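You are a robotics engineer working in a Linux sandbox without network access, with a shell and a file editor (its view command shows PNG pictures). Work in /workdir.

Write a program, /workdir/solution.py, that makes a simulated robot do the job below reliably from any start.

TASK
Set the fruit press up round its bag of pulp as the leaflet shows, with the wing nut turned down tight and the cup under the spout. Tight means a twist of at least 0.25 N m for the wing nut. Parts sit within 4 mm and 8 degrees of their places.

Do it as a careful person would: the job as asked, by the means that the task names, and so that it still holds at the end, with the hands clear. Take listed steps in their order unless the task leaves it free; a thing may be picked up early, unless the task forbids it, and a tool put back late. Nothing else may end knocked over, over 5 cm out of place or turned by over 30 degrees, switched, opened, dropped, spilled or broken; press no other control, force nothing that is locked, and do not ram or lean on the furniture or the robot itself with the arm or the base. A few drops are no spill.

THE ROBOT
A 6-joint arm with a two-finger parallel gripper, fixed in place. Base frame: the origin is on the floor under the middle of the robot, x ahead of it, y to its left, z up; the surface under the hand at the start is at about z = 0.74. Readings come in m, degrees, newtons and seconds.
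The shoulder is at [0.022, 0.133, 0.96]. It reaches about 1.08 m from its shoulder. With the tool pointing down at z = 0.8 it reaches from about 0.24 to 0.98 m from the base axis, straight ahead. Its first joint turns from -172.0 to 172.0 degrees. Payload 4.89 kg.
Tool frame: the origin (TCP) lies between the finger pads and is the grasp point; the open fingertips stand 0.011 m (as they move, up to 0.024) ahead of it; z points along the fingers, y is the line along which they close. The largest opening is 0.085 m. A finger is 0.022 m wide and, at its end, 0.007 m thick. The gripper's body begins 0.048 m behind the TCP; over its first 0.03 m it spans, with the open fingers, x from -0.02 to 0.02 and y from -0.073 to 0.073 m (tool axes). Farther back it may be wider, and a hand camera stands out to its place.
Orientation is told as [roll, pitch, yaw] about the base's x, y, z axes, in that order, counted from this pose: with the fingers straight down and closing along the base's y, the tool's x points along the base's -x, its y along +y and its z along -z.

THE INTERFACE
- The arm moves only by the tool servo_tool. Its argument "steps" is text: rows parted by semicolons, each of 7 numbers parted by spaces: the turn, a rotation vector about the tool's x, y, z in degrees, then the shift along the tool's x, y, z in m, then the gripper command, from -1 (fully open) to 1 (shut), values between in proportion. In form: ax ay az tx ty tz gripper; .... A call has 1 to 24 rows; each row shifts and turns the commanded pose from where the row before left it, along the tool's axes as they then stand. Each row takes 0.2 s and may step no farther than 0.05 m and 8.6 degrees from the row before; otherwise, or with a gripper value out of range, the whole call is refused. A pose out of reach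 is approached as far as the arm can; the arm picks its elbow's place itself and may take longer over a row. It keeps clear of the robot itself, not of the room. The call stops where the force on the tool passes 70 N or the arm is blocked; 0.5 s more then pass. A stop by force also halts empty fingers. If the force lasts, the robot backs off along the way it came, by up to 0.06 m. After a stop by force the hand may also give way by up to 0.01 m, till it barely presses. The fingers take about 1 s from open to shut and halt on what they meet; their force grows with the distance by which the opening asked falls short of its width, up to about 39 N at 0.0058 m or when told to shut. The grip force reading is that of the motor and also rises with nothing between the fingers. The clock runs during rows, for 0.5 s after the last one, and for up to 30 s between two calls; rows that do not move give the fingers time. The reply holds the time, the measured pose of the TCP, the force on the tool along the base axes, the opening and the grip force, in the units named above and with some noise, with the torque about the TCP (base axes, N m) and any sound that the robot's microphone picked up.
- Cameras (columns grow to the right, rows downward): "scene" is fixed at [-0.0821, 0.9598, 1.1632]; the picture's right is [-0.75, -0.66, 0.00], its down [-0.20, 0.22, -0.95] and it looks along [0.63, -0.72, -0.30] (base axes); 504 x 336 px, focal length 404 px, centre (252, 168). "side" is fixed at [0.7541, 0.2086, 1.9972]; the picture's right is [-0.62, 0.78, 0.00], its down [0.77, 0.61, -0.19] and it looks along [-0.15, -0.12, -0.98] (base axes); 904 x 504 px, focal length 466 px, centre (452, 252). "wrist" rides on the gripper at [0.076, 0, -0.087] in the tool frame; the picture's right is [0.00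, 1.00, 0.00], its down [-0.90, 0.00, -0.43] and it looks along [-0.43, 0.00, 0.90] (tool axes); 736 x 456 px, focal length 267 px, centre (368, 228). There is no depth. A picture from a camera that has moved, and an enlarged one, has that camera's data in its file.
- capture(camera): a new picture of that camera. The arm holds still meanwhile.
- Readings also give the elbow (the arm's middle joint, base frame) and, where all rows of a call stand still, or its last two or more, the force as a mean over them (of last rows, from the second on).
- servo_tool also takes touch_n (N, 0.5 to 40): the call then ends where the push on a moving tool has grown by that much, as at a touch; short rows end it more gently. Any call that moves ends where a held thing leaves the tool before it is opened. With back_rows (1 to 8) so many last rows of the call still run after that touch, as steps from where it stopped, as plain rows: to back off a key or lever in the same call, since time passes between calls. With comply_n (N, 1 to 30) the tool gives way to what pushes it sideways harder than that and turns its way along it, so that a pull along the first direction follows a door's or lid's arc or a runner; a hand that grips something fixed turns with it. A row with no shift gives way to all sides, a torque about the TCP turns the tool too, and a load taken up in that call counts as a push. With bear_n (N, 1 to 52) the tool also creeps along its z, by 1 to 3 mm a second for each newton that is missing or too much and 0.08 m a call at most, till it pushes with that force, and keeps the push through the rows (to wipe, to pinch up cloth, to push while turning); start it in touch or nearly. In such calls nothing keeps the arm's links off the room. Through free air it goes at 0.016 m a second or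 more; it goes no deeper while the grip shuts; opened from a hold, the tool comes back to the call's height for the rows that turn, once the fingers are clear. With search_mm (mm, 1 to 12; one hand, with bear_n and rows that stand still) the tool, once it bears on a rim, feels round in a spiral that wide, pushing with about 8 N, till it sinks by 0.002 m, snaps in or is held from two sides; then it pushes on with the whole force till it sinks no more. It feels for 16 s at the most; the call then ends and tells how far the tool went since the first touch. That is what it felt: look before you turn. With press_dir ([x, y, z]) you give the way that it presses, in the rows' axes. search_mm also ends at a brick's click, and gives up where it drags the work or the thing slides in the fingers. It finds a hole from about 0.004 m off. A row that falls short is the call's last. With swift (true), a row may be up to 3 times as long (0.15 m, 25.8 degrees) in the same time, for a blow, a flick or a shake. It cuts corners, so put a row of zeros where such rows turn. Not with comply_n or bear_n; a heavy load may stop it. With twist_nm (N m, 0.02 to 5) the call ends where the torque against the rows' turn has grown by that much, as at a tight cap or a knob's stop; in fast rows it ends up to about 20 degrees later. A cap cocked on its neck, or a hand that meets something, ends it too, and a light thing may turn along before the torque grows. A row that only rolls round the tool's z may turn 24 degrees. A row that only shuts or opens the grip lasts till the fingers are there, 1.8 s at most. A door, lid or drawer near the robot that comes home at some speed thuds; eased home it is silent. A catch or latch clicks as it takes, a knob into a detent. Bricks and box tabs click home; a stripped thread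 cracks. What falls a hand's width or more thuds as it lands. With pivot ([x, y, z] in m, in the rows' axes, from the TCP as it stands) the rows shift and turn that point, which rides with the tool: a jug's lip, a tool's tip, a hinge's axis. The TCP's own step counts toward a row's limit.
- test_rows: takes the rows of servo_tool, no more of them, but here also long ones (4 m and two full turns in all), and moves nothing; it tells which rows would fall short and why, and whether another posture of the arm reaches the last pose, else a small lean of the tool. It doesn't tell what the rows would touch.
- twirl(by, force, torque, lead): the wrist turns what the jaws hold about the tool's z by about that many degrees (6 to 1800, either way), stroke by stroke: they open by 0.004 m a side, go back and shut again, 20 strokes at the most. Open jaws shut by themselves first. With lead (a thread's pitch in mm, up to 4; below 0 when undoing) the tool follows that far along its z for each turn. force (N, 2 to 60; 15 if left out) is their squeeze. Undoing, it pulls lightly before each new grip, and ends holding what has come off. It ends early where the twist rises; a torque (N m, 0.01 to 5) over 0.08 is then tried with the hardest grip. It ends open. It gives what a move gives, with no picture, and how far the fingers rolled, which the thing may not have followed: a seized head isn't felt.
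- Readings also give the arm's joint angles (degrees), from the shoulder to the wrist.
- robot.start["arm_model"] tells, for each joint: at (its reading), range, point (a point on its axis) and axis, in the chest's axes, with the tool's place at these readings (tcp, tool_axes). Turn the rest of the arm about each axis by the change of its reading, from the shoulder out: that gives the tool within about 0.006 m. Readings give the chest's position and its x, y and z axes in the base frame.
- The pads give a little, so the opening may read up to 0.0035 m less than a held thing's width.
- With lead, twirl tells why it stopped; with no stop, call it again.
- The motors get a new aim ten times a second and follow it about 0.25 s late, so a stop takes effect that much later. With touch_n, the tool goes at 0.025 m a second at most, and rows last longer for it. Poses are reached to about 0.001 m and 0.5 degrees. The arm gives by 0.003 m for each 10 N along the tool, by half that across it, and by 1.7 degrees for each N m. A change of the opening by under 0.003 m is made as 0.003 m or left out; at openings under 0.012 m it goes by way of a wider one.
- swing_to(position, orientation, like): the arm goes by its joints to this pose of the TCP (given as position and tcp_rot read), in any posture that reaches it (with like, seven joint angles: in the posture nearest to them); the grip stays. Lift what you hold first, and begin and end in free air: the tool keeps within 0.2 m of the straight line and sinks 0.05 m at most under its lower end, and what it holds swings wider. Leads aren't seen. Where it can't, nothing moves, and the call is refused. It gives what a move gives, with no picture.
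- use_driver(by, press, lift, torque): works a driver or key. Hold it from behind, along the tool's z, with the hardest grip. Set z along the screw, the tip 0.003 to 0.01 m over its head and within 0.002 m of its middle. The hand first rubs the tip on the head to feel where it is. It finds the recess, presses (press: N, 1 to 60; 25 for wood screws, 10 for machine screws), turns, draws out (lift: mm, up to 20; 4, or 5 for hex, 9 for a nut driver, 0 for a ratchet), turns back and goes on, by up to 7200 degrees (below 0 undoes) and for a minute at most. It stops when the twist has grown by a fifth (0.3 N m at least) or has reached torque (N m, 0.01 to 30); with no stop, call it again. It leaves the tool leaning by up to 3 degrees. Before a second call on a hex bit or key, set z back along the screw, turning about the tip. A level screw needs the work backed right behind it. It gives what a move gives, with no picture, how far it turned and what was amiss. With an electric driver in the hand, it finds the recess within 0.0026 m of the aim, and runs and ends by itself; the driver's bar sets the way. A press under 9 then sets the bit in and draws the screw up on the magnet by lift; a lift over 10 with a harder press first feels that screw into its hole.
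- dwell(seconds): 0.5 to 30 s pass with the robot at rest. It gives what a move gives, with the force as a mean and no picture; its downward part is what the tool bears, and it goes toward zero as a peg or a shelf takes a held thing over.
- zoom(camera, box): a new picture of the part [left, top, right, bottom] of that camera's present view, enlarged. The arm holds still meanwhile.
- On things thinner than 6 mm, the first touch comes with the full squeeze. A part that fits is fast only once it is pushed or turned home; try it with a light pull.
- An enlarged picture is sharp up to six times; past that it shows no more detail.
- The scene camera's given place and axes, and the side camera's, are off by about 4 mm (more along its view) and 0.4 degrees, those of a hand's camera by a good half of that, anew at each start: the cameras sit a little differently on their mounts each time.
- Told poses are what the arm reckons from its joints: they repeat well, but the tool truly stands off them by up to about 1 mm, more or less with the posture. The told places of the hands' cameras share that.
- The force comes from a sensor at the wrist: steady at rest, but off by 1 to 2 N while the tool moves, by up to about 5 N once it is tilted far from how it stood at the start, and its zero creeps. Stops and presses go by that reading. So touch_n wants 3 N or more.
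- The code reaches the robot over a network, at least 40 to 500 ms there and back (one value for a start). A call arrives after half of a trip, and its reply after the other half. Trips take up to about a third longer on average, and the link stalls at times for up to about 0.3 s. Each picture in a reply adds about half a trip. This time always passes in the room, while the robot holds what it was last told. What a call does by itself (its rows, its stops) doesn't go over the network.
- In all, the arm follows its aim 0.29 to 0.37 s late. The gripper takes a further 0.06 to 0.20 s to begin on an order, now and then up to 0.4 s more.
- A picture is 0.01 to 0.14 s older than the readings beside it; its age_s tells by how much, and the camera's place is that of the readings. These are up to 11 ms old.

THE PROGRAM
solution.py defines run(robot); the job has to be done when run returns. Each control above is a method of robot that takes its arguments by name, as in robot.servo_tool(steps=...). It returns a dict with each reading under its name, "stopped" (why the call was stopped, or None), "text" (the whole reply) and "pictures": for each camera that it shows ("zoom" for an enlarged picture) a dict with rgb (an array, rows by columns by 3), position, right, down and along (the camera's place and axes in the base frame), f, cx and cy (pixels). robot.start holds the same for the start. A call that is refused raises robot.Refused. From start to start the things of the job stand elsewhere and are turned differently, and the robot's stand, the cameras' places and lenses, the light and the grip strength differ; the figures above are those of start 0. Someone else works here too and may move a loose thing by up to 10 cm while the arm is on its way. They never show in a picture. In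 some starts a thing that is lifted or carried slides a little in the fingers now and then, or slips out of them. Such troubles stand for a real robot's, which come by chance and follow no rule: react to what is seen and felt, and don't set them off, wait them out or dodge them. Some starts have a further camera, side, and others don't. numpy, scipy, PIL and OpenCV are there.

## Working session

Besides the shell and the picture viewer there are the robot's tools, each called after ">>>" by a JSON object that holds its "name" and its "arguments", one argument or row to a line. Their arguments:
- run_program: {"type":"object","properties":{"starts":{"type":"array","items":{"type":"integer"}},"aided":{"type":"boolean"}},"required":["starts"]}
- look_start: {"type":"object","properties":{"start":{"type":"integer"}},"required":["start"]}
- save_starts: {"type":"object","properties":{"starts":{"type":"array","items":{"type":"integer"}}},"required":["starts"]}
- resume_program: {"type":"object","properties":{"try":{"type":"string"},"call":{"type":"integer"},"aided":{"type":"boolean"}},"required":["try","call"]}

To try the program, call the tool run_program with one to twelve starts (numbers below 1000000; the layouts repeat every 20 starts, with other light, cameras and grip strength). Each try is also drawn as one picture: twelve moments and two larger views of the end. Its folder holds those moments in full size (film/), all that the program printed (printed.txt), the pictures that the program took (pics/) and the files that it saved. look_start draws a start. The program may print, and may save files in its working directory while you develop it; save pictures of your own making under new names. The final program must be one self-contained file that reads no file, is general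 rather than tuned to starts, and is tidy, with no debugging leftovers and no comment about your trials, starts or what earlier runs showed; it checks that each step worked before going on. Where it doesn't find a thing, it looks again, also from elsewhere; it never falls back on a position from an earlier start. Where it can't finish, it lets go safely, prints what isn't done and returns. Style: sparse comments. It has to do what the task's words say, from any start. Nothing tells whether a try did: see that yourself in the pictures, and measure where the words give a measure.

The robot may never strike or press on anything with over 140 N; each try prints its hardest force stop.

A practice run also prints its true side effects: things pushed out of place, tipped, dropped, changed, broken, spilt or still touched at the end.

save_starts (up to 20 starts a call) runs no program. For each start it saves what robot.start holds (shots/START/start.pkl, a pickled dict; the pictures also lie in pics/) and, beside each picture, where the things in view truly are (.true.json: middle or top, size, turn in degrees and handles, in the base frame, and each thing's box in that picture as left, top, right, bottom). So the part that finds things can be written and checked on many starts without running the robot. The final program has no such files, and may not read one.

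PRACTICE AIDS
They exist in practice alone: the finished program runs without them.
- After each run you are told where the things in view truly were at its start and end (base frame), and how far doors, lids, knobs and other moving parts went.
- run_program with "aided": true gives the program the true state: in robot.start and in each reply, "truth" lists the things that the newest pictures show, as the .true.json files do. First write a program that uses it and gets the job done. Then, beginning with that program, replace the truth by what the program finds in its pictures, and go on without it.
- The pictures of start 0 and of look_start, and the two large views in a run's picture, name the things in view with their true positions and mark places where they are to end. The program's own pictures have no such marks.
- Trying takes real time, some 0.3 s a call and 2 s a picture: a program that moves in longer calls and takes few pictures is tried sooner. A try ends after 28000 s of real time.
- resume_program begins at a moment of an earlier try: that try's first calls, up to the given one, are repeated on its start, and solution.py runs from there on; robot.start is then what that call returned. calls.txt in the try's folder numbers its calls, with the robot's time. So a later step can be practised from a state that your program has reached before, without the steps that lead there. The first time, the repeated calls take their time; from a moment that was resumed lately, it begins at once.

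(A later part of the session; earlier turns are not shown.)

```bash
cd /workdir; cat src/e_arm.py src/f_room.py src/f_steps.py src/g_robot.py
```

```text
# ---------------------------------------------------------------- the arm

DOWN = pose(rot=np.diag([-1.0, 1.0, -1.0]))


class Trouble(Exception):
    """A step didn't work out; the caller may try again."""


def jaw_command(width):
    return float(np.clip(1 - 2 * width / OPENING, -1, 1))


def upright(p, yaw, pitch=0.0):
    """Tool pose with the fingers down and the camera looking toward `yaw`."""
    return spot(*p, yaw) @ turn(EY, pitch) @ DOWN


def raised(T, dz):
    return shift(z=dz) @ T


def heading(T):
    return bearing(T[:3, 1]) - 90


def line(A, B, step):
    """Poses from A (left out) to B, no farther apart than a row may go."""
    way = untwist(inv(A) @ B)
    n = int(np.ceil(max(norm(way[:3]) / step, np.degrees(norm(way[3:])) / 7.5, 1)))
    return [A @ twist(way * k / n) for k in range(1, n + 1)]


def through(poses, step):
    return [T for A, B in zip(poses, poses[1:]) for T in line(A, B, step)]


def rows(poses, command):
    steps = [untwist(inv(a) @ b) for a, b in zip(poses, poses[1:])]
    return "; ".join(" ".join(f"{v:.6f}" for v in (*np.degrees(s[3:]), *s[:3], command)) for s in steps)


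class Arm:
    def __init__(self, robot):
        self.robot = robot
        model = robot.start["arm_model"]
        self.used = [i for i, a in enumerate(model["axis"]) if norm(np.array(a)) > 0.5]
        chest = pose(robot.start["chest position"], np.transpose(robot.start["chest axes"]))
        self.pivots = apply(chest, model["point"])[self.used]
        self.axes = unit(np.array(model["axis"])[self.used] @ chest[:3, :3].T)
        self.shoulder = self.pivots[0]
        self.home = np.array(model["at"])[self.used]
        self.limits = np.array(model["range"])[self.used] + np.outer([5, 5, 12, 5, 5, 3], [1, -1])
        self.home_tool = chest @ pose(model["tcp"], np.transpose(model["tool_axes"]))
        self.skew = np.cross(np.eye(3)[None], self.axes[:, None])
        self.command = -1.0
        self.read(robot.start)

    def read(self, reply):
        rot = Rotation.from_euler("xyz", reply["tcp_rot"], degrees=True).as_matrix()
        self.tool = pose(reply["position"], rot) @ DOWN
        self.width = reply["width"]
        self.force = np.array(reply["force"])
        self.moment = np.array(reply["moment"])
        self.joints = np.array(reply["joint angles"])[self.used]
        self.stopped = reply["stopped"]

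    def forward(self, joints):
        q = np.radians(joints - self.home)[:, None, None]
        turns = np.eye(3) + np.sin(q) * self.skew + (1 - np.cos(q)) * self.skew @ self.skew
        rot, p = np.eye(3), np.zeros(3)
        pivots, axes = [], []
        for R, pivot, axis in zip(turns, self.pivots, self.axes):
            pivots.append(rot @ pivot + p)
            axes.append(rot @ axis)
            rot, p = rot @ R, p + rot @ (pivot - R @ pivot)
        return pose(p, rot) @ self.home_tool, np.array(pivots), np.array(axes)

    def solve(self, goal, seed=None):
        """Joint angles for a tool pose, or None out of reach. Without a seed the wrist picks its turn."""
        q = self.home.copy() if seed is None else seed.copy()
        if seed is None:
            q[0] += wrap(bearing(goal[:3, 3]) - bearing(self.home_tool[:3, 3]))
            q[5] += q[0] - self.home[0] - heading(goal) + heading(self.home_tool)
        for _ in range(25):
            T, pivots, axes = self.forward(q)
            error = np.r_[goal[:3, 3] - T[:3, 3], 0.15 * np.cross(T[:3, :3].T, goal[:3, :3].T).sum(0)]
            if norm(error) < 3e-4:
                q[5] = wrap(q[5]) if seed is None else q[5]
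                return q if np.all((q >= self.limits[:, 0]) & (q <= self.limits[:, 1])) else None
            J = np.vstack([np.cross(axes, T[:3, 3] - pivots).T, 0.3 * axes.T])
            step = np.degrees(np.linalg.solve(J.T @ J + 1e-5 * np.eye(6), J.T @ error))
            q += step * min(1, 25 / np.abs(step).max())
            q[2] = max(q[2], 3.0)
        return None

    def links(self, joints):
        """The forearm and the wrist as (end, end, radius)."""
        _, pivots, axes = self.forward(joints)
        elbow, first, second, third = pivots[2:]
        side = unit(second - first)
        corner = third + axes[5] * ((second - third) @ axes[5])
        return [(elbow + side * ((first - elbow) @ side), first, 0.05),
                (first - 0.03 * side, second, 0.048),
                (second - 0.03 * unit(corner - second), corner, 0.048),
                (corner - 0.03 * axes[5], corner + 0.05 * axes[5], 0.048)]

    def swing(self, A, B):
        """Poses from A to B as the joints would go, the wrist unwinding as needed; none if out of reach."""
        a, b = self.solve(A, self.joints), self.solve(B)
        if a is None or b is None:
            return []
        count = 2 + int(norm((b - a) / (1, 1.4, 2, 3, 3, 3.5)))
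        return [self.forward(q)[0] for q in np.linspace(a, b, count)]

    def follow(self, poses, **options):
        """Runs through the poses; True if nothing stopped the arm."""
        for k in range(0, len(poses), 24):
            chunk = [self.tool if k == 0 else poses[k - 1], *poses[k:k + 24]]
            self.read(self.robot.servo_tool(steps=rows(chunk, self.command), **options))
            if self.stopped:
                return False
        return True

    def allows(self, poses):
        """Whether the robot itself finds the way free."""
        marks = np.unique(np.linspace(0, len(poses) - 1, 24).astype(int))
        reply = self.robot.test_rows(steps=rows([self.tool] + [poses[k] for k in marks], self.command))
        return "row" not in str(reply.get("would fall short"))

    def jaws(self, width):
        self.command = jaw_command(width)
        self.follow([self.tool])


# ---------------------------------------------------------------- clearances

TABLE = 0.74


class Thing:
    def __init__(self, kind, T):
        self.kind, self.pose = kind, T
        self.step = None

    @property
    def body(self):
        return self.kind.mesh, self.pose

    @property
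    def middle(self):
        return apply(self.pose, self.kind.mesh.middle)


@lru_cache(64)
def hand_shape(width):
    boxes = hand_boxes(width)
    signs = np.array([(x, y, z) for x in (1, -1) for y in (1, -1) for z in (1, -1)])
    return [(inv(T), half, apply(T, signs * half)) for T, half in boxes]


def hand_gap(points, width, far=0.03):
    """Least distance from the hand to points given in the tool frame."""
    points = points[(np.abs(points - (0.02, 0, -0.1)) < np.array([0.085, 0.08, 0.145]) + far).all(1)]
    least = far
    if not len(points):
        return least
    for into, half, corners in hand_shape(round(width, 3)):
        near = points[((points > corners.min(0) - least) & (points < corners.max(0) + least)).all(1)]
        if len(near):
            out = np.abs(apply(into, near)) - half
            least = min(least, (norm(np.maximum(out, 0)) + np.minimum(out.max(1), 0)).min())
    return least


def hand_corners(tool, width):
    return apply(tool, np.vstack([corners for _, _, corners in hand_shape(round(width, 3))]))


class Room:
    """The things on the table as points, and the bounds (normal, level) that the arm keeps within."""

    def __init__(self, things, bounds):
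        points = np.vstack([np.zeros((1, 3))] + [apply(t.pose, t.kind.cloud) for t in things])
        self.points = points[np.argsort(points[:, 2])]
        self.heights = self.points[:, 2].copy()
        self.tree = cKDTree(self.points, balanced_tree=False)
        self.bounds = bounds

    def inward(self, points):
        return min([np.inf] + [level - (points @ normal).max() for normal, level in self.bounds])

    def hand(self, tool, width, far=0.03):
        corners = hand_corners(tool, width)
        high = self.points[np.searchsorted(self.heights, corners[:, 2].min() - far):]
        return min(hand_gap(apply(inv(tool), high), width, far), self.inward(corners))

    def load(self, points, far=0.03):
        return min(far, self.tree.query(points, distance_upper_bound=far)[0].min())

    def links(self, links):
        gaps = []
        for a, b, radius in links:
            points = np.linspace(a, b, 2 + int(norm(b - a) / 0.025))
            gaps += [self.load(points, 0.1) - radius, points[:, 2].min() - radius - TABLE, self.inward(points) - radius]
        return min(gaps)


# ---------------------------------------------------------------- grasps and the leaflet's steps

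class Grasp:
    """Jaws closing along `across` on a spot of a thing, the fingertips `bite` past it."""

    def __init__(self, kind, across, way, width, middle, bite, cost):
        self.kind, self.width, self.cost = kind, width, cost
        self.pads = shift(z=lead(width) - bite)
        self.pose = pose(middle, np.column_stack([np.cross(across, way), across, way])) @ inv(self.pads)

    @cached_property
    def fits(self):
        points = apply(inv(self.pose), self.kind.cloud)
        return all(hand_gap(points, self.width + more, 0.002) > 0.001 for more in (0.004, 0.016))


def grasps(kind, across, width, spots, bites, cost=0.0):
    """Grasps from all round the closing axis; spots are (x, y, z, cost) and bites (depth, cost), in mm."""
    leans = (0, 10, -10, 15, -15, 20, -20, 25, -25, 30, -30, 37, -37, 45)
    ways = [turn(across, quarter + lean)[:3, :3] @ -EZ for quarter in (0, 90, 180, 270) for lean in leans]
    return [Grasp(kind, side * across, way, width * MM, np.array(s[:3]) * MM, bite * MM, cost + s[3] + extra)
            for side in (1, -1) for way in ways for s in spots for bite, extra in bites]


def both_ways(offsets, scale):
    return [(side * d, (d / scale) ** 2) for d in offsets for side in ((1, -1) if d else (1,))]


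@lru_cache
def grasps_for(kind):
    if kind is CUP:
        return grasps(kind, EY, 56.2, [(0, 0, 31, 0)], [(8, 0), (2, 0.5)])
    if kind is BASKET:
        slats = [(turn(EZ, 19.75 * k), cost) for k, cost in both_ways((0, 1, 2), 1.2)]
        return [g for T, cost in slats
                for g in grasps(kind, T[:3, 0], 10.1, [(*apply(T, (70.1, 0, 78)), cost)], [(11, 0), (7, 0.6)])]
    if kind is PIN:
        return (grasps(kind, EX, 21.8, [(0, 0, 20, 0)], [(5, 0), (2, 0.6)])
                + grasps(kind, EY, 6, [(0, 0, 20, 0)], [(5, 0), (2, 0.6)], 2.5))
    if kind is PLATE:
        spots = [(31, y, 19, cost) for y, cost in both_ways((0, 8, 15, 21, 28), 32)]
        return grasps(kind, EX, 15, spots, [(6.5, 0), (4, 0.15), (1.5, 0.5)])
    if kind is BLOCK:
        spots = [(x, 0, 10, cost) for x, cost in both_ways((0, 10, 17, 23, 30, 37), 32)]
        return grasps(kind, EY, 20, spots, [(6, 0), (3, 0.1), (0, 0.5)])
    aside = both_ways((0, 6), 15)
    if kind is DISC:
        return grasps(kind, EY, 34, [(x, 0, 12, cost) for x, cost in aside], [(4, 0), (2, 0.3), (0, 0.8)])
    if kind is WASHER:
        return grasps(kind, EY, 38, [(x, 0, 4.5, cost) for x, cost in aside], [(3, 0), (1.5, 0.3), (0, 0.8)])
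    return grasps(kind, EY, 32, [(0, 0, 13, 0)], [(8, 0), (4, 0.3)])


class Step:
    """A place in the press's frame, the way there as offsets from it (mm), and how the part may lie in it."""

    def __init__(self, name, kind, place, yaw, way, twins=None):
        self.name, self.kind, self.twins = name, kind, np.array(twins or kind.twins)
        self.target = spot(*np.multiply(place, MM), yaw)
        self.slack = 0.017 if kind is NUT else 0.003
        self.way = [shift(*np.multiply(offset, MM)) for offset in way]


def onto_spindle(name, kind, z):
    return Step(name, kind, (0, 0, z), 0, [(0, 0, 250 - z), (0, 0, 238 - z)])


INTO_TRAY, INTO_EYES = [(14, 0, 66), (0, 0, 18)], [(0, 0, 42), (0, 0, 24)]
INTO_BASKET, ONTO_STACK = [(16, 0, 64), (-0.8, 0, 42)], [(0, 12, 45), (0, 0, 8)]
STEPS = [Step("cup", CUP, (150, 0, 9.6), 0, [(42, 0, 14), (36, 0, 3), (0, 0, 3)]),
         Step("back basket half", BASKET, (-0.6, 0, 66.3), 180, INTO_TRAY),
         Step("front basket half", BASKET, (0.6, 0, 66.3), 0, INTO_TRAY),
         Step("left pin", PIN, (0, -83.6, 142.7), 0, INTO_EYES),
         Step("right pin", PIN, (0, 83.6, 142.7), 0, INTO_EYES),
         Step("back plate", PLATE, (-1.4, 0, 119.5), 180, INTO_BASKET),
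         Step("front plate", PLATE, (1.4, 0, 119.5), 0, INTO_BASKET),
         Step("left lower block", BLOCK, (0, -25, 144.8), 180, ONTO_STACK),
         Step("right lower block", BLOCK, (0, 25, 144.8), 0, ONTO_STACK),
         Step("back upper block", BLOCK, (-24.5, 0, 164.8), 90, ONTO_STACK),
         Step("front upper block", BLOCK, (24.5, 0, 164.8), -90, ONTO_STACK),
         onto_spindle("pressure disc", DISC, 184.8),
         onto_spindle("thrust washer", WASHER, 202.8),
         onto_spindle("wing nut", NUT, 211.8)]


# ---------------------------------------------------------------- moving and looking

class Worker:
    """The arm with its camera and what it knows of the table."""

    def __init__(self, robot):
        self.robot, self.arm = robot, Arm(robot)
        self.mount, self.grey = SAME, np.full(3, 5.0)
        first = View(robot.start["pictures"]["wrist"], self.arm.tool, self.arm.width, self.mount, self.grey)
        self.lens, self.f, self.centre, self.size = inv(self.arm.tool) @ first.told, first.f, first.centre, first.size
        self.things, self.bounds, self.trail = [], [], []
        self.press = self.held = self.grasp = self.grip = None

    def others(self, *skip):
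        return [t for t in self.things if t not in skip]

    def bodies(self, *skip):
        return [t.body for t in self.others(*skip)]

    def look(self, points=None):
        """A picture, enlarged on the points if there are any."""
        if points is None:
            picture = self.robot.capture(camera="wrist")["pictures"]["wrist"]
        else:
            q = apply(inv(self.arm.tool @ self.lens), points)
            pixels = np.clip(self.f * q[:, :2] / np.maximum(q[:, 2:], 0.01) + self.centre, 0, self.size)
            half = self.size / 2 * np.clip(((np.ptp(pixels, axis=0) + 24) / self.size).max(), 0.25, 1)
            middle = np.clip((pixels.min(0) + pixels.max(0)) / 2, half, self.size - half)
            box = [int(round(v)) for v in (*middle - half, *middle + half)]
            picture = self.robot.zoom(camera="wrist", box=box)["pictures"]["zoom"]
        if self.held:
            self.held.pose = self.arm.tool @ self.grip
        return View(picture, self.arm.tool, self.arm.width, self.mount, self.grey)

    def lowest(self, tool):
        points = hand_corners(tool, self.arm.width)
        if self.held:
            points = np.vstack([points, apply(tool @ self.grip, self.held.kind.mesh.points)])
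        return points[:, 2].min()

    def over(self, tool, level):
        """The pose raised till all is `level` over the table, and drawn in if it is out of reach there."""
        T = raised(tool, max(0, TABLE + level - self.lowest(tool)))
        inward = -unit(T[:3, 3] * (1, 1, 0))
        return next((U for U in (pose(d * inward) @ T for d in (0, 0.02, 0.05, 0.1)) if self.arm.solve(U) is not None), None)

    def is_free(self, poses, room, margin):
        joints = None
        for T in poses:
            joints = self.arm.solve(T, joints)
            if joints is None or room.links(self.arm.links(joints)) < 0.005:
                return False
            if room.hand(T, self.arm.width) < margin:
                return False
            if self.held and room.load(apply(T @ self.grip, self.held.kind.cloud[::3])) < margin:
                return False
        return True

    def route(self, goal):
        """A way up and across, and a way down to the goal; None if there is none."""
        start, room = self.arm.tool, Room(self.others(self.held), self.bounds)
        for level in (0.11, 0.15, 0.185, 0.22, 0.26, 0.29):
            a, b = (self.over(T, level) for T in (start, goal))
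            if a is None or b is None:
                continue
            swing = [raised(T, max(0, TABLE + level - self.lowest(T))) for T in self.arm.swing(a, b)]
            slants = [line(end, top, 0.015) for end, top in ((start, a), (goal, b)) if norm((end - top)[:2, 3])]
            if swing and self.is_free(swing, room, 0.012) and all(self.is_free(s, room, 0.003) for s in slants):
                across = through([start, a, a, *swing[2:-1:2], b, b], 0.035)
                down = through([b, goal, goal], 0.02)
                if self.arm.allows(across + down):
                    return across, down
        return None

    def holding(self):
        return bool(self.held) and abs(self.arm.width - self.grasp.width) < 0.005

    def move(self, path, **options):
        if not self.arm.follow(path, **options):
            raise Trouble(f"the arm {self.arm.stopped}")
        if self.held and not self.holding():
            raise Trouble(f"the {self.held.kind.name} left the fingers")

    def travel(self, goal, route=None):
        route = route or self.route(goal)
        if route is None:
            raise Trouble("there is no free way")
        across, down = route
        self.trail = []
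        if self.lowest(goal) > TABLE + 0.1 and not self.held:
            self.move(across + down)
        else:
            self.move(across)
            self.move(down, touch_n=8)

    def go_see(self, point, distance, yaw, lean):
        """Brings the camera to look at a point from about that side; False if it can't."""
        room = Room(self.things, self.bounds)
        options = [(y, s, d) for y in range(-180, 180, 30) for s in (0, 12, 25, 35, 45) for d in (1, 0.85, 1.15)]
        options.sort(key=lambda o: abs(o[0]) / 30 + abs(o[1] - lean) / 12 + abs(o[2] - 1) * 5)
        for turned, slant, factor in options:
            eye = apply(spot(*point, yaw + turned) @ turn(EY, -slant), (0, 0, distance * factor))
            goal = upright(eye, yaw + turned, 8.5 - slant) @ pose(-self.lens[:3, 3])
            if norm(goal[:2, 3]) > 0.28 and self.is_free([goal], room, 0.025):
                route = self.route(goal)
                if route:
                    self.travel(goal, route)
                    return True
        return False
```

```bash
cd /workdir; cat src/h_find.py src/i_hand.py
```

```text
class Finder(Worker):
    """Finds the press and the parts."""

    COUNTS = {BASKET: 2, PLATE: 2, HOLDER: 1, BLOCK: 4, NUT: 1, DISC: 1, WASHER: 1, CUP: 1}

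    def on_press(self, x, y, z=0.0):
        return apply(self.press.pose, (x, y, z))

    @property
    def back(self):
        return bearing(-self.press.pose[:3, 0])

    def of_kind(self, kind):
        return [t for t in self.things if t.kind is kind]

    def find_press(self):
        first = 0.7 * bearing(self.arm.tool[:3, 3])
        floor = grid(shift(z=TABLE), (-0.6, 1.1), (-1.1, 1.1), PRESS.grain)
        for yaw in first + np.array([0, -40, 40, -80, 80]):
            if not self.go_see(apply(turn(EZ, yaw), (0.6, 0, TABLE)), 0.68, yaw, 20):
                continue
            for merit, T in detect([self.look()], PRESS, floor, [], 1):
                if merit > 0.2 and self.measure_press(T):
                    return
        raise Trouble("the press wasn't found")

    def measure_press(self, guess):
        """Looks at the press from above at three turns of the wrist."""
        self.things = [Thing(PRESS, guess)]
        middle, yaw = guess[:3, 3], bearing(guess[:3, 3])
        around = middle + [(x, y, z) for x in (-0.16, 0.16) for y in (-0.16, 0.16) for z in (0, 0.06)]
        views = []
        for turned in (-115, 0, 115):
            self.travel(upright(middle + 0.34 * EZ, yaw + turned))
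            views.append(self.look(around))
        found = detect(views, PRESS, grid(guess, (-0.06, 0.06), (-0.06, 0.06), PRESS.grain), [], 1)
        self.things = []
        if not found or found[0][0] < 0.3:
            return False
        T, self.mount = calibrate(views, PRESS.mesh, found[0][1])
        self.press = Thing(PRESS, spot(*T[:3, 3], bearing(T[:3, 0])))
        self.things = [self.press]
        beside = grid(T, (-0.12, 0.16), (-0.22, 0.22), 0.008)
        logs = np.vstack([np.log(v.sample(v.smooth[None], 0, beside[v.sees(beside, self.bodies())]) + 6) for v in views])
        self.grey = np.median(logs[np.ptp(logs - np.median(logs, 0), axis=1) < 0.15], 0)
        return True

    def find_leaflet(self):
        self.go_see(self.on_press(-0.15, 0, 0.1), 0.6, self.back, 35)
        places = grid(self.press.pose, (-0.6, 0.2), (-0.7, 0.7), LEAFLET.grain)
        found = detect([self.look()], LEAFLET, places, self.bodies(), 1)
        self.things += [Thing(LEAFLET, T) for merit, T in found if merit > 0.12]

    def gather(self, views, kinds, centre, xs, ys):
        """Adds whatever is still missing of these kinds and shows in the views."""
        for kind in kinds:
            missing = self.COUNTS[kind] - len(self.of_kind(kind))
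            if missing > 0:
                found = detect(views, kind, grid(centre, xs, ys, kind.grain), self.bodies(), missing)
                self.things += [Thing(kind, T) for merit, T in found if merit > 0.48]

    def missing(self):
        return [kind for kind, count in self.COUNTS.items() if len(self.of_kind(kind)) < count]

    def view_of(self, x, y, distance, yaw, lean):
        self.go_see(self.on_press(x, y), distance, yaw, lean)
        return self.look(grid(self.press.pose @ shift(x, y), (-0.25, 0.25), (-0.27, 0.27), 0.09))

    def review(self, views):
        """Forgets the loose things that the views ought to show but don't, and looks for them."""
        for thing in [t for t in self.things if t.kind in self.COUNTS and not t.step]:
            points = apply(thing.pose, thing.kind.skin)
            if max(view.sees(points, self.bodies(thing)).mean() for view in views) > 0.6:
                if thing.kind.judge(views, thing.pose, self.bodies(thing), 0.004)[0] < 0.35:
                    self.things.remove(thing)
        self.gather(views, self.missing(), self.press.pose, (-0.45, 0.35), (-0.75, 0.75))

    def look_round(self, point):
        x, y, _ = apply(inv(self.press.pose), point)
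        for distance, turned in ((0.4, 0), (0.55, 70), (0.55, -70)):
            self.review([self.view_of(x, y, distance, self.back + turned, 10)])
            if not self.missing():
                return

    def survey(self):
        """Looks over both halves of the table, then closer wherever something may hide."""
        whole = self.press.pose, (-0.35, 0.28), (-0.68, 0.68)
        for side in (1, -1):
            outward = bearing(side * self.press.pose[:3, 1])
            views = [self.view_of(0.05, side * 0.33, 0.55, self.back, 15), self.view_of(0, side * 0.3, 0.55, outward, 15)]
            self.gather(views, self.COUNTS, *whole)
        for x, y in [(x, side * y) for y in (0.25, 0.47) for side in (-1, 1) for x in (0.14, -0.14)] + [(0.16, 0)]:
            if self.missing():
                self.gather([self.view_of(x, y, 0.4, self.back, 0)], self.missing(), *whole)
        for holder in self.of_kind(HOLDER):
            self.things += [Thing(PIN, holder.pose @ spot(x, 0, 0.025, 90)) for x in (0.0218, -0.0218)]
        points = apply(inv(self.press.pose), np.vstack([apply(t.pose, t.kind.mesh.points) for t in self.things]))
        for way in (-EX, EY, -EY):
            normal = self.press.pose[:3, :3] @ way
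            self.bounds.append((normal, normal @ self.press.pose[:3, 3] + max((points @ way).max() + 0.1, 0.4)))


# ---------------------------------------------------------------- picking and placing

WIDE, EASED = 0.016, 0.007
# A block that is hemmed in can be taken askew: it rolls up on an edge as the pads close.
CANTS = [(SAME, 0.0)] + [(block_roll(a), 0.0024) for a in (17, -17)]
SLIDES = [shift(x, 0, z) @ turn(EY, a) for x, z in ((0, 0), (0, 0.006), (0.006, 0), (-0.006, 0)) for a in (0, 12, -12)]


def awkwardness(tools, shoulder):
    """Cost of tool poses by their lean, their camera's slant, the turn of the wrist and the stretch of the arm."""
    stretch = norm(tools[..., :3, 3] - 0.26 * tools[..., :3, 2] + 0.1 * EZ - shoulder)
    lean = np.degrees(np.arccos(np.clip(-tools[..., 2, 2], -1, 1)))
    slant = np.degrees(np.arccos(np.clip(0.43 * tools[..., 2, 0] - 0.9 * tools[..., 2, 2], -1, 1)))
    wrist = wrap(np.degrees(np.arctan2(-tools[..., 0, 1], tools[..., 1, 1]) - np.arctan2(tools[..., 1, 3], tools[..., 0, 3])))
    cost = (lean / 32) ** 2 + (slant / 70) ** 2 + (wrist / 230) ** 4 + 2 * ramp(stretch, 0.85, 0.92) ** 2
    return np.where((lean > 52) | (stretch > 0.92), np.inf, cost)


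def cheapest(costs, extra):
    """The index with the least cost plus extra(index), and that sum."""
    best = (None, np.inf)
    for k in np.argsort(costs):
        if costs[k] >= best[1] - 0.1:
            break
        total = costs[k] + extra(k)
        if total < best[1]:
            best = (k, total)
    return best


class Planner(Finder):
    """Chooses grasps and spare places."""

    def crowding(self, room, stops, margin=0.0017):
        """Cost of passing through (tool pose, opening) stops; infinite where one isn't possible."""
        least, joints, bent = 0.008, None, 0.0
        for tool, width in stops:
            if hand_corners(tool, width)[:, 2].min() < TABLE + 0.7 * margin or room.hand(tool, width, 0.002) < margin:
                return np.inf
        for tool, _ in (stops[0], stops[-1]):
            joints = self.arm.solve(tool, joints)
            if joints is None or room.links(self.arm.links(joints)) < 0.01:
                return np.inf
            bent = max(bent, ramp(abs(joints[5]), 155, 172))
        for tool, width in stops:
            least = room.hand(raised(tool, 0.006), width, least)
        return 2 * ramp(least, 0.008, 0.0015) ** 2 + bent

    def taking(self, room, tool, width):
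        return self.crowding(room, [(tool, width)] + [(raised(tool, dz), width + WIDE) for dz in (0, 0.05, 0.12)])

    def leaving(self, room, step, local, width, margin=0.0017):
        """Crowding on a step's way with the tool at `local` in its place."""
        target = self.press.pose @ step.target
        stops = [(target @ local, width + EASED), (target @ local, width), (raised(target @ local, 0.025), width + EASED)]
        return self.crowding(room, stops + [(target @ offset @ local, width) for offset in step.way[::-1]], margin)

    def plan(self, thing, step, shunned):
        """The best (grasp, twin to pick it as, twin to place it as), or None."""
        options = [g for g in grasps_for(thing.kind) if g not in shunned]
        tools = np.array([g.pose for g in options])[:, None]
        cants = CANTS if thing.kind is BLOCK else [(SAME, 0)]
        sources = np.array([inv(thing.pose) @ raised(thing.pose, dz) @ T @ twin
                            for T, dz in cants for twin in thing.kind.twins])
        picks = awkwardness(thing.pose @ sources @ tools, self.arm.shoulder)
        picks += np.repeat([1.5 * (dz > 0) for _, dz in cants], len(thing.kind.twins))
        places = awkwardness(self.press.pose @ step.target @ step.twins @ tools, self.arm.shoulder)
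        room, chosen = Room(self.others(thing), self.bounds), {}

        def extra(k):
            grasp = options[k]
            if not grasp.fits:
                return np.inf
            j, placing = cheapest(places[k], lambda n: self.leaving(room, step, step.twins[n] @ grasp.pose, grasp.width))
            if j is None:
                return np.inf
            i, picking = cheapest(picks[k], lambda n: self.taking(room, thing.pose @ sources[n] @ grasp.pose, grasp.width))
            if i is not None:
                chosen[k] = (grasp, sources[i], step.twins[j])
            return picking + placing - picks[k].min() - places[k].min()

        k, _ = cheapest(np.array([g.cost for g in options]) + picks.min(1) + places.min(1), extra)
        return chosen.get(k)

    def spare_steps(self, thing, rests):
        """Free spots on the table to lay a thing on, for each of these rests in turn."""
        spots = np.vstack([grid(self.press.pose, (-0.12, 0.16), ys, 0.02) for ys in ((-0.48, -0.2), (0.2, 0.48))])
        taken = np.vstack([apply(t.pose, t.kind.cloud[::4]) for t in self.others(thing)])
        free = cKDTree(taken[:, :2]).query(spots[:, :2])[0] - thing.kind.mesh.radius
        costs = 4 * ramp(free, 0.1, 0) + norm(spots - thing.middle) + 3 * ramp(abs(norm(spots[:, :2]) - 0.6), 0.08, 0.4)
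        costs[free < 0.012] = np.inf
        best = []
        while len(best) < 2 and np.isfinite(costs.min()):
            best.append(spots[costs.argmin()])
            costs[norm(spots - best[-1]) < 0.1] = np.inf
        for rest, _ in rests:
            yaws = [SAME] if thing.kind.twins is SPUN and rest[2, 2] > 0.99 else SPUN[::2]
            twins = [yaw @ rest @ twin for yaw in yaws for twin in thing.kind.twins]
            for p in best:
                yield Step("spare place", None, apply(inv(self.press.pose), p) * (1, 1, 0) / MM, 0, [(0, 0, 25)], twins)

    def choose(self, step, shunned):
        """The next transfer for a step, as (thing, step, plan); by way of a spare place if there is no direct one."""
        target = apply(self.press.pose, step.target[:3, 3])
        loose = sorted((t for t in self.of_kind(step.kind) if not t.step), key=lambda t: norm(t.middle - target))
        loose = [t for t in loose if t.middle[2] > TABLE + 0.06] or loose
        options = [(t, step) for t in loose]
        options += [(t, spare) for t in loose for spare in self.spare_steps(t, t.kind.better_rests(t.pose))]
        for thing, goal in options:
            plan = self.plan(thing, goal, shunned)
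            if plan:
                return thing, goal, plan
        raise Trouble(f"no {step.kind.name} is found that can be gripped")


class Handler(Planner):
    """Picks parts up and seats them."""

    def points_of(self, *things):
        return np.vstack([apply(t.pose, t.kind.mesh.points) for t in things])

    def recheck(self, thing):
        """Looks at a resting thing again; True if it is still about there."""
        if thing.kind is PIN and abs(thing.pose[2, 3] - TABLE - 0.025) < 0.003:
            holder = self.of_kind(HOLDER)[0]
            local = inv(holder.pose) @ thing.pose
            merit, T = HOLDER.judge([self.look(self.points_of(holder, thing))], holder.pose, self.bodies(holder), 0.004)
            if merit > 0.35:
                holder.pose, thing.pose = T, T @ local
            return merit > 0.35
        merit, T = thing.kind.judge([self.look(self.points_of(thing))], thing.pose, self.bodies(thing), 0.005)
        if merit > 0.4:
            thing.pose = T
        return merit > 0.4

    def pick(self, thing, grasp, twin):
        arm = self.arm
        arm.command = jaw_command(grasp.width + WIDE)
        goal = thing.pose @ twin @ grasp.pose
        rise = max(0.03, self.points_of(thing)[:, 2].max() + 0.018 - hand_corners(goal, grasp.width)[:, 2].min())
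        self.travel(raised(goal, rise))
        if not self.recheck(thing):
            raise Trouble(f"the {thing.kind.name} has moved")
        goal = thing.pose @ twin @ grasp.pose
        self.move(line(arm.tool, raised(goal, rise), 0.01) + line(raised(goal, rise), goal, 0.004) + [goal], touch_n=5)
        self.trim(goal)
        arm.jaws(0)
        if not grasp.width - 0.0045 < arm.width < grasp.width + 0.004:
            raise Trouble(f"the {thing.kind.name} isn't in the fingers")
        self.held, self.grasp = thing, grasp
        self.grip = inv(arm.tool) @ thing.pose @ twin
        self.grip[1, 3] = inv(grasp.pose)[1, 3]
        self.move(line(arm.tool, raised(arm.tool, 0.03), 0.008))

    def trim(self, goal):
        if gap(self.arm.tool, goal)[0] > 0.0006:
            self.move([goal, goal])

    def sight_load(self, view):
        """Measures how the held thing sits in the fingers, in which it may have slid or turned."""
        thing, others = self.held, self.bodies(self.held)
        pads = self.arm.tool @ self.grasp.pads

        def fitted(slide, reach):
            guess = pads @ slide @ inv(pads) @ thing.pose
            stiffness = slack(inv(guess) @ pads, (500 * reach, 0.6, 500 * reach), (1, 1000 * reach, 1.5))
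            T, support = fit([view], thing.kind.mesh, guess, stiffness, others, reach)
            return support * thing.kind.colour([view], T, others) ** 0.3, T

        merit, T = fitted(SAME, 0.003)
        if merit < 0.0:
            slid = max((fitted(slide, 0.005) for slide in SLIDES), key=lambda f: f[0])
            if slid[0] > merit + 0.05:
                merit, T = slid
        thing.pose, self.grip = T, inv(self.arm.tool) @ T
        return merit

    def sight_press(self, view):
        """The press as it appears from this posture of the arm."""
        stiffness = slack(SAME, (1.2, 1.2, 0.6), (0.05, 0.05, 0.2))
        return fit([view], PRESS.mesh, self.press.pose, stiffness, self.bodies(self.press), 0.003)[0]

    def sight_place(self, view, step):
        """Where the held thing belongs; pins and plates go by the basket as it stands."""
        if step.kind is None:
            return self.press.pose @ step.target
        place = self.sight_press(view) @ step.target
        if step.kind not in (PIN, PLATE):
            return place
        halves = [inv(place) @ fit([view], BASKET.mesh, t.pose, lying(BASKET, t.pose, 1.5, 1), self.bodies(t), 0.003)[0]
                  for t in self.of_kind(BASKET)]
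        if step.kind is PLATE:
            wall = max(halves, key=lambda T: T[0, 0])
            return place @ shift(*np.clip(0.5 * wall[:2, 3] + (0.0004, 0), -0.001, 0.001))
        eyes = [min(apply(T, [(0.011, 0.0836, 0), (0.011, -0.0836, 0)]), key=lambda p: abs(p[1])) for T in halves]
        return place @ spot(*np.mean(eyes, 0)[:2], 0, wrap(bearing(eyes[0] - eyes[1]), 180))

    def sight(self, step):
        """Sees the held thing and its place in one picture."""
        self.held.pose = self.arm.tool @ self.grip
        near = apply(self.press.pose @ step.target, [(x, y, -0.02) for x in (-0.1, 0.1) for y in (-0.1, 0.1)])
        view = self.look(np.vstack([near, self.points_of(self.held), self.on_press(0, 0, 0.07) if step.kind else near]))
        self.sight_load(view)
        return self.sight_place(view, step)

    def lower(self, entry, goal):
        """Goes straight down over `entry`, and over to the goal just above it; how far above it something is felt."""
        drop = self.arm.tool[2, 3] - goal[2, 3]
        heights = [drop]
        while heights[-1] > -0.004:
            heights.append(heights[-1] - (0.004 if 0.008 < heights[-1] < drop - 0.012 else 0.0014))
        aside = (entry - goal)[:3, 3] * (1, 1, 0)
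        self.arm.follow([pose(h * EZ + aside * ramp(h, 0.003, 0.007)) @ goal for h in heights[1:]], touch_n=4)
        if not self.holding():
            raise Trouble(f"the {self.held.kind.name} left the fingers")
        return self.arm.tool[2, 3] - goal[2, 3]

    def aim(self, step, twin):
        """The held thing's place as seen from here, provided that the hand can still put it there."""
        place = self.sight(step)
        room = Room(self.others(self.held), self.bounds)
        if np.isinf(self.leaving(room, step, twin @ inv(self.grip), self.grasp.width, 0.0002)):
            raise Trouble(f"the {self.held.kind.name} has slid too far")
        return place

    def bring(self, step, twin):
        """Carries the held thing along the step's way, up to the last point over its place."""
        self.travel(self.press.pose @ step.target @ step.way[0] @ twin @ inv(self.grip))
        for offset in step.way[1:]:
            self.trail.append(self.arm.tool)
            goal = self.aim(step, twin) @ offset @ twin @ inv(self.grip)
            self.move(line(self.arm.tool, goal, 0.004) + [goal], touch_n=5)

    def seat(self, step, twin):
        """Lowers the held thing home; where it catches, it is eased up and tried a little aside."""
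        arm = self.arm
        self.trail.append(arm.tool)
        for x, y in [(0, 0), (0, 0), (-1, 0), (1, 0), (0, 1), (0, -1), (-1, 1), (1, -1), (1, 1), (-1, -1)]:
            place = self.aim(step, twin) @ shift(1.3 * MM * x, 1.3 * MM * y)
            entry, goal = (place @ offset @ twin @ inv(self.grip) for offset in (step.way[-1], SAME))
            entry = raised(entry, arm.tool[2, 3] - entry[2, 3])
            self.move(line(arm.tool, entry, 0.003) + [entry], touch_n=5)
            if self.lower(entry, goal) < step.slack:
                return
            self.move([raised(arm.tool, 0.005)] * 2)
        raise Trouble(f"the {step.name} doesn't go home")

    def release(self):
        arm, thing = self.arm, self.held
        if thing:
            thing.pose = arm.tool @ self.grip
            arm.jaws(self.grasp.width + EASED)
        self.held, self.trail = None, []
        self.move(line(arm.tool, raised(arm.tool, 0.02), 0.005) + line(raised(arm.tool, 0.02), raised(arm.tool, 0.06), 0.015)
                  + [raised(arm.tool, 0.06)])

    def put_down(self):
        """Lays the held thing on a spare place, as nearly upright as the grip allows."""
        room, local = Room(self.others(self.held), self.bounds), inv(self.grip)
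        for spare in self.spare_steps(self.held, self.held.kind.rests):
            costs = awkwardness(self.press.pose @ spare.target @ spare.twins @ local, self.arm.shoulder)
            k, _ = cheapest(costs, lambda n: self.leaving(room, spare, spare.twins[n] @ local, self.grasp.width, 0.0005))
            if k is not None:
                self.bring(spare, spare.twins[k])
                self.seat(spare, spare.twins[k])
                return self.release()
        raise Trouble(f"there is no place for the {self.held.kind.name}")

    def misfit(self, view, thing, step):
        """How far (m, degrees) a thing is seen to be from its place, taken to rest level in it, and how surely."""
        press = self.sight_press(view)
        place, middle = press @ step.target, thing.kind.mesh.middle
        off = inv(place) @ thing.pose
        twin = min(thing.kind.twins, key=lambda t: gap(off, t)[1])
        spun = thing.kind.twins is SPUN or thing.kind is NUT
        guess = place @ (turn(EZ, bearing(off[:3, 0])) if spun else twin)
        guess[:2, 3] += (thing.middle - apply(guess, middle))[:2]
        T, support = fit([view], thing.kind.mesh, guess, lying(thing.kind, guess, 3, 4), self.bodies(thing), 0.004)
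        if support > 0.5:
            thing.pose = self.press.pose @ inv(press) @ T
        off = inv(place) @ T
        return norm(apply(off, middle) - apply(twin, middle)), 0 if spun else gap(off, twin)[1], support

    def inspect(self, things):
        """Looks at placed things; those out of place count as loose again."""
        view = self.look(np.vstack([self.points_of(*things), self.points_of(self.press)[::40]]))
        for thing in things:
            if view.sees(apply(thing.pose, thing.kind.skin), self.bodies(thing)).mean() > 0.2:
                off, turned, support = self.misfit(view, thing, thing.step)
                if off > 0.0034 or turned > 6.5 or support < 0.4:
                    thing.step = None
```

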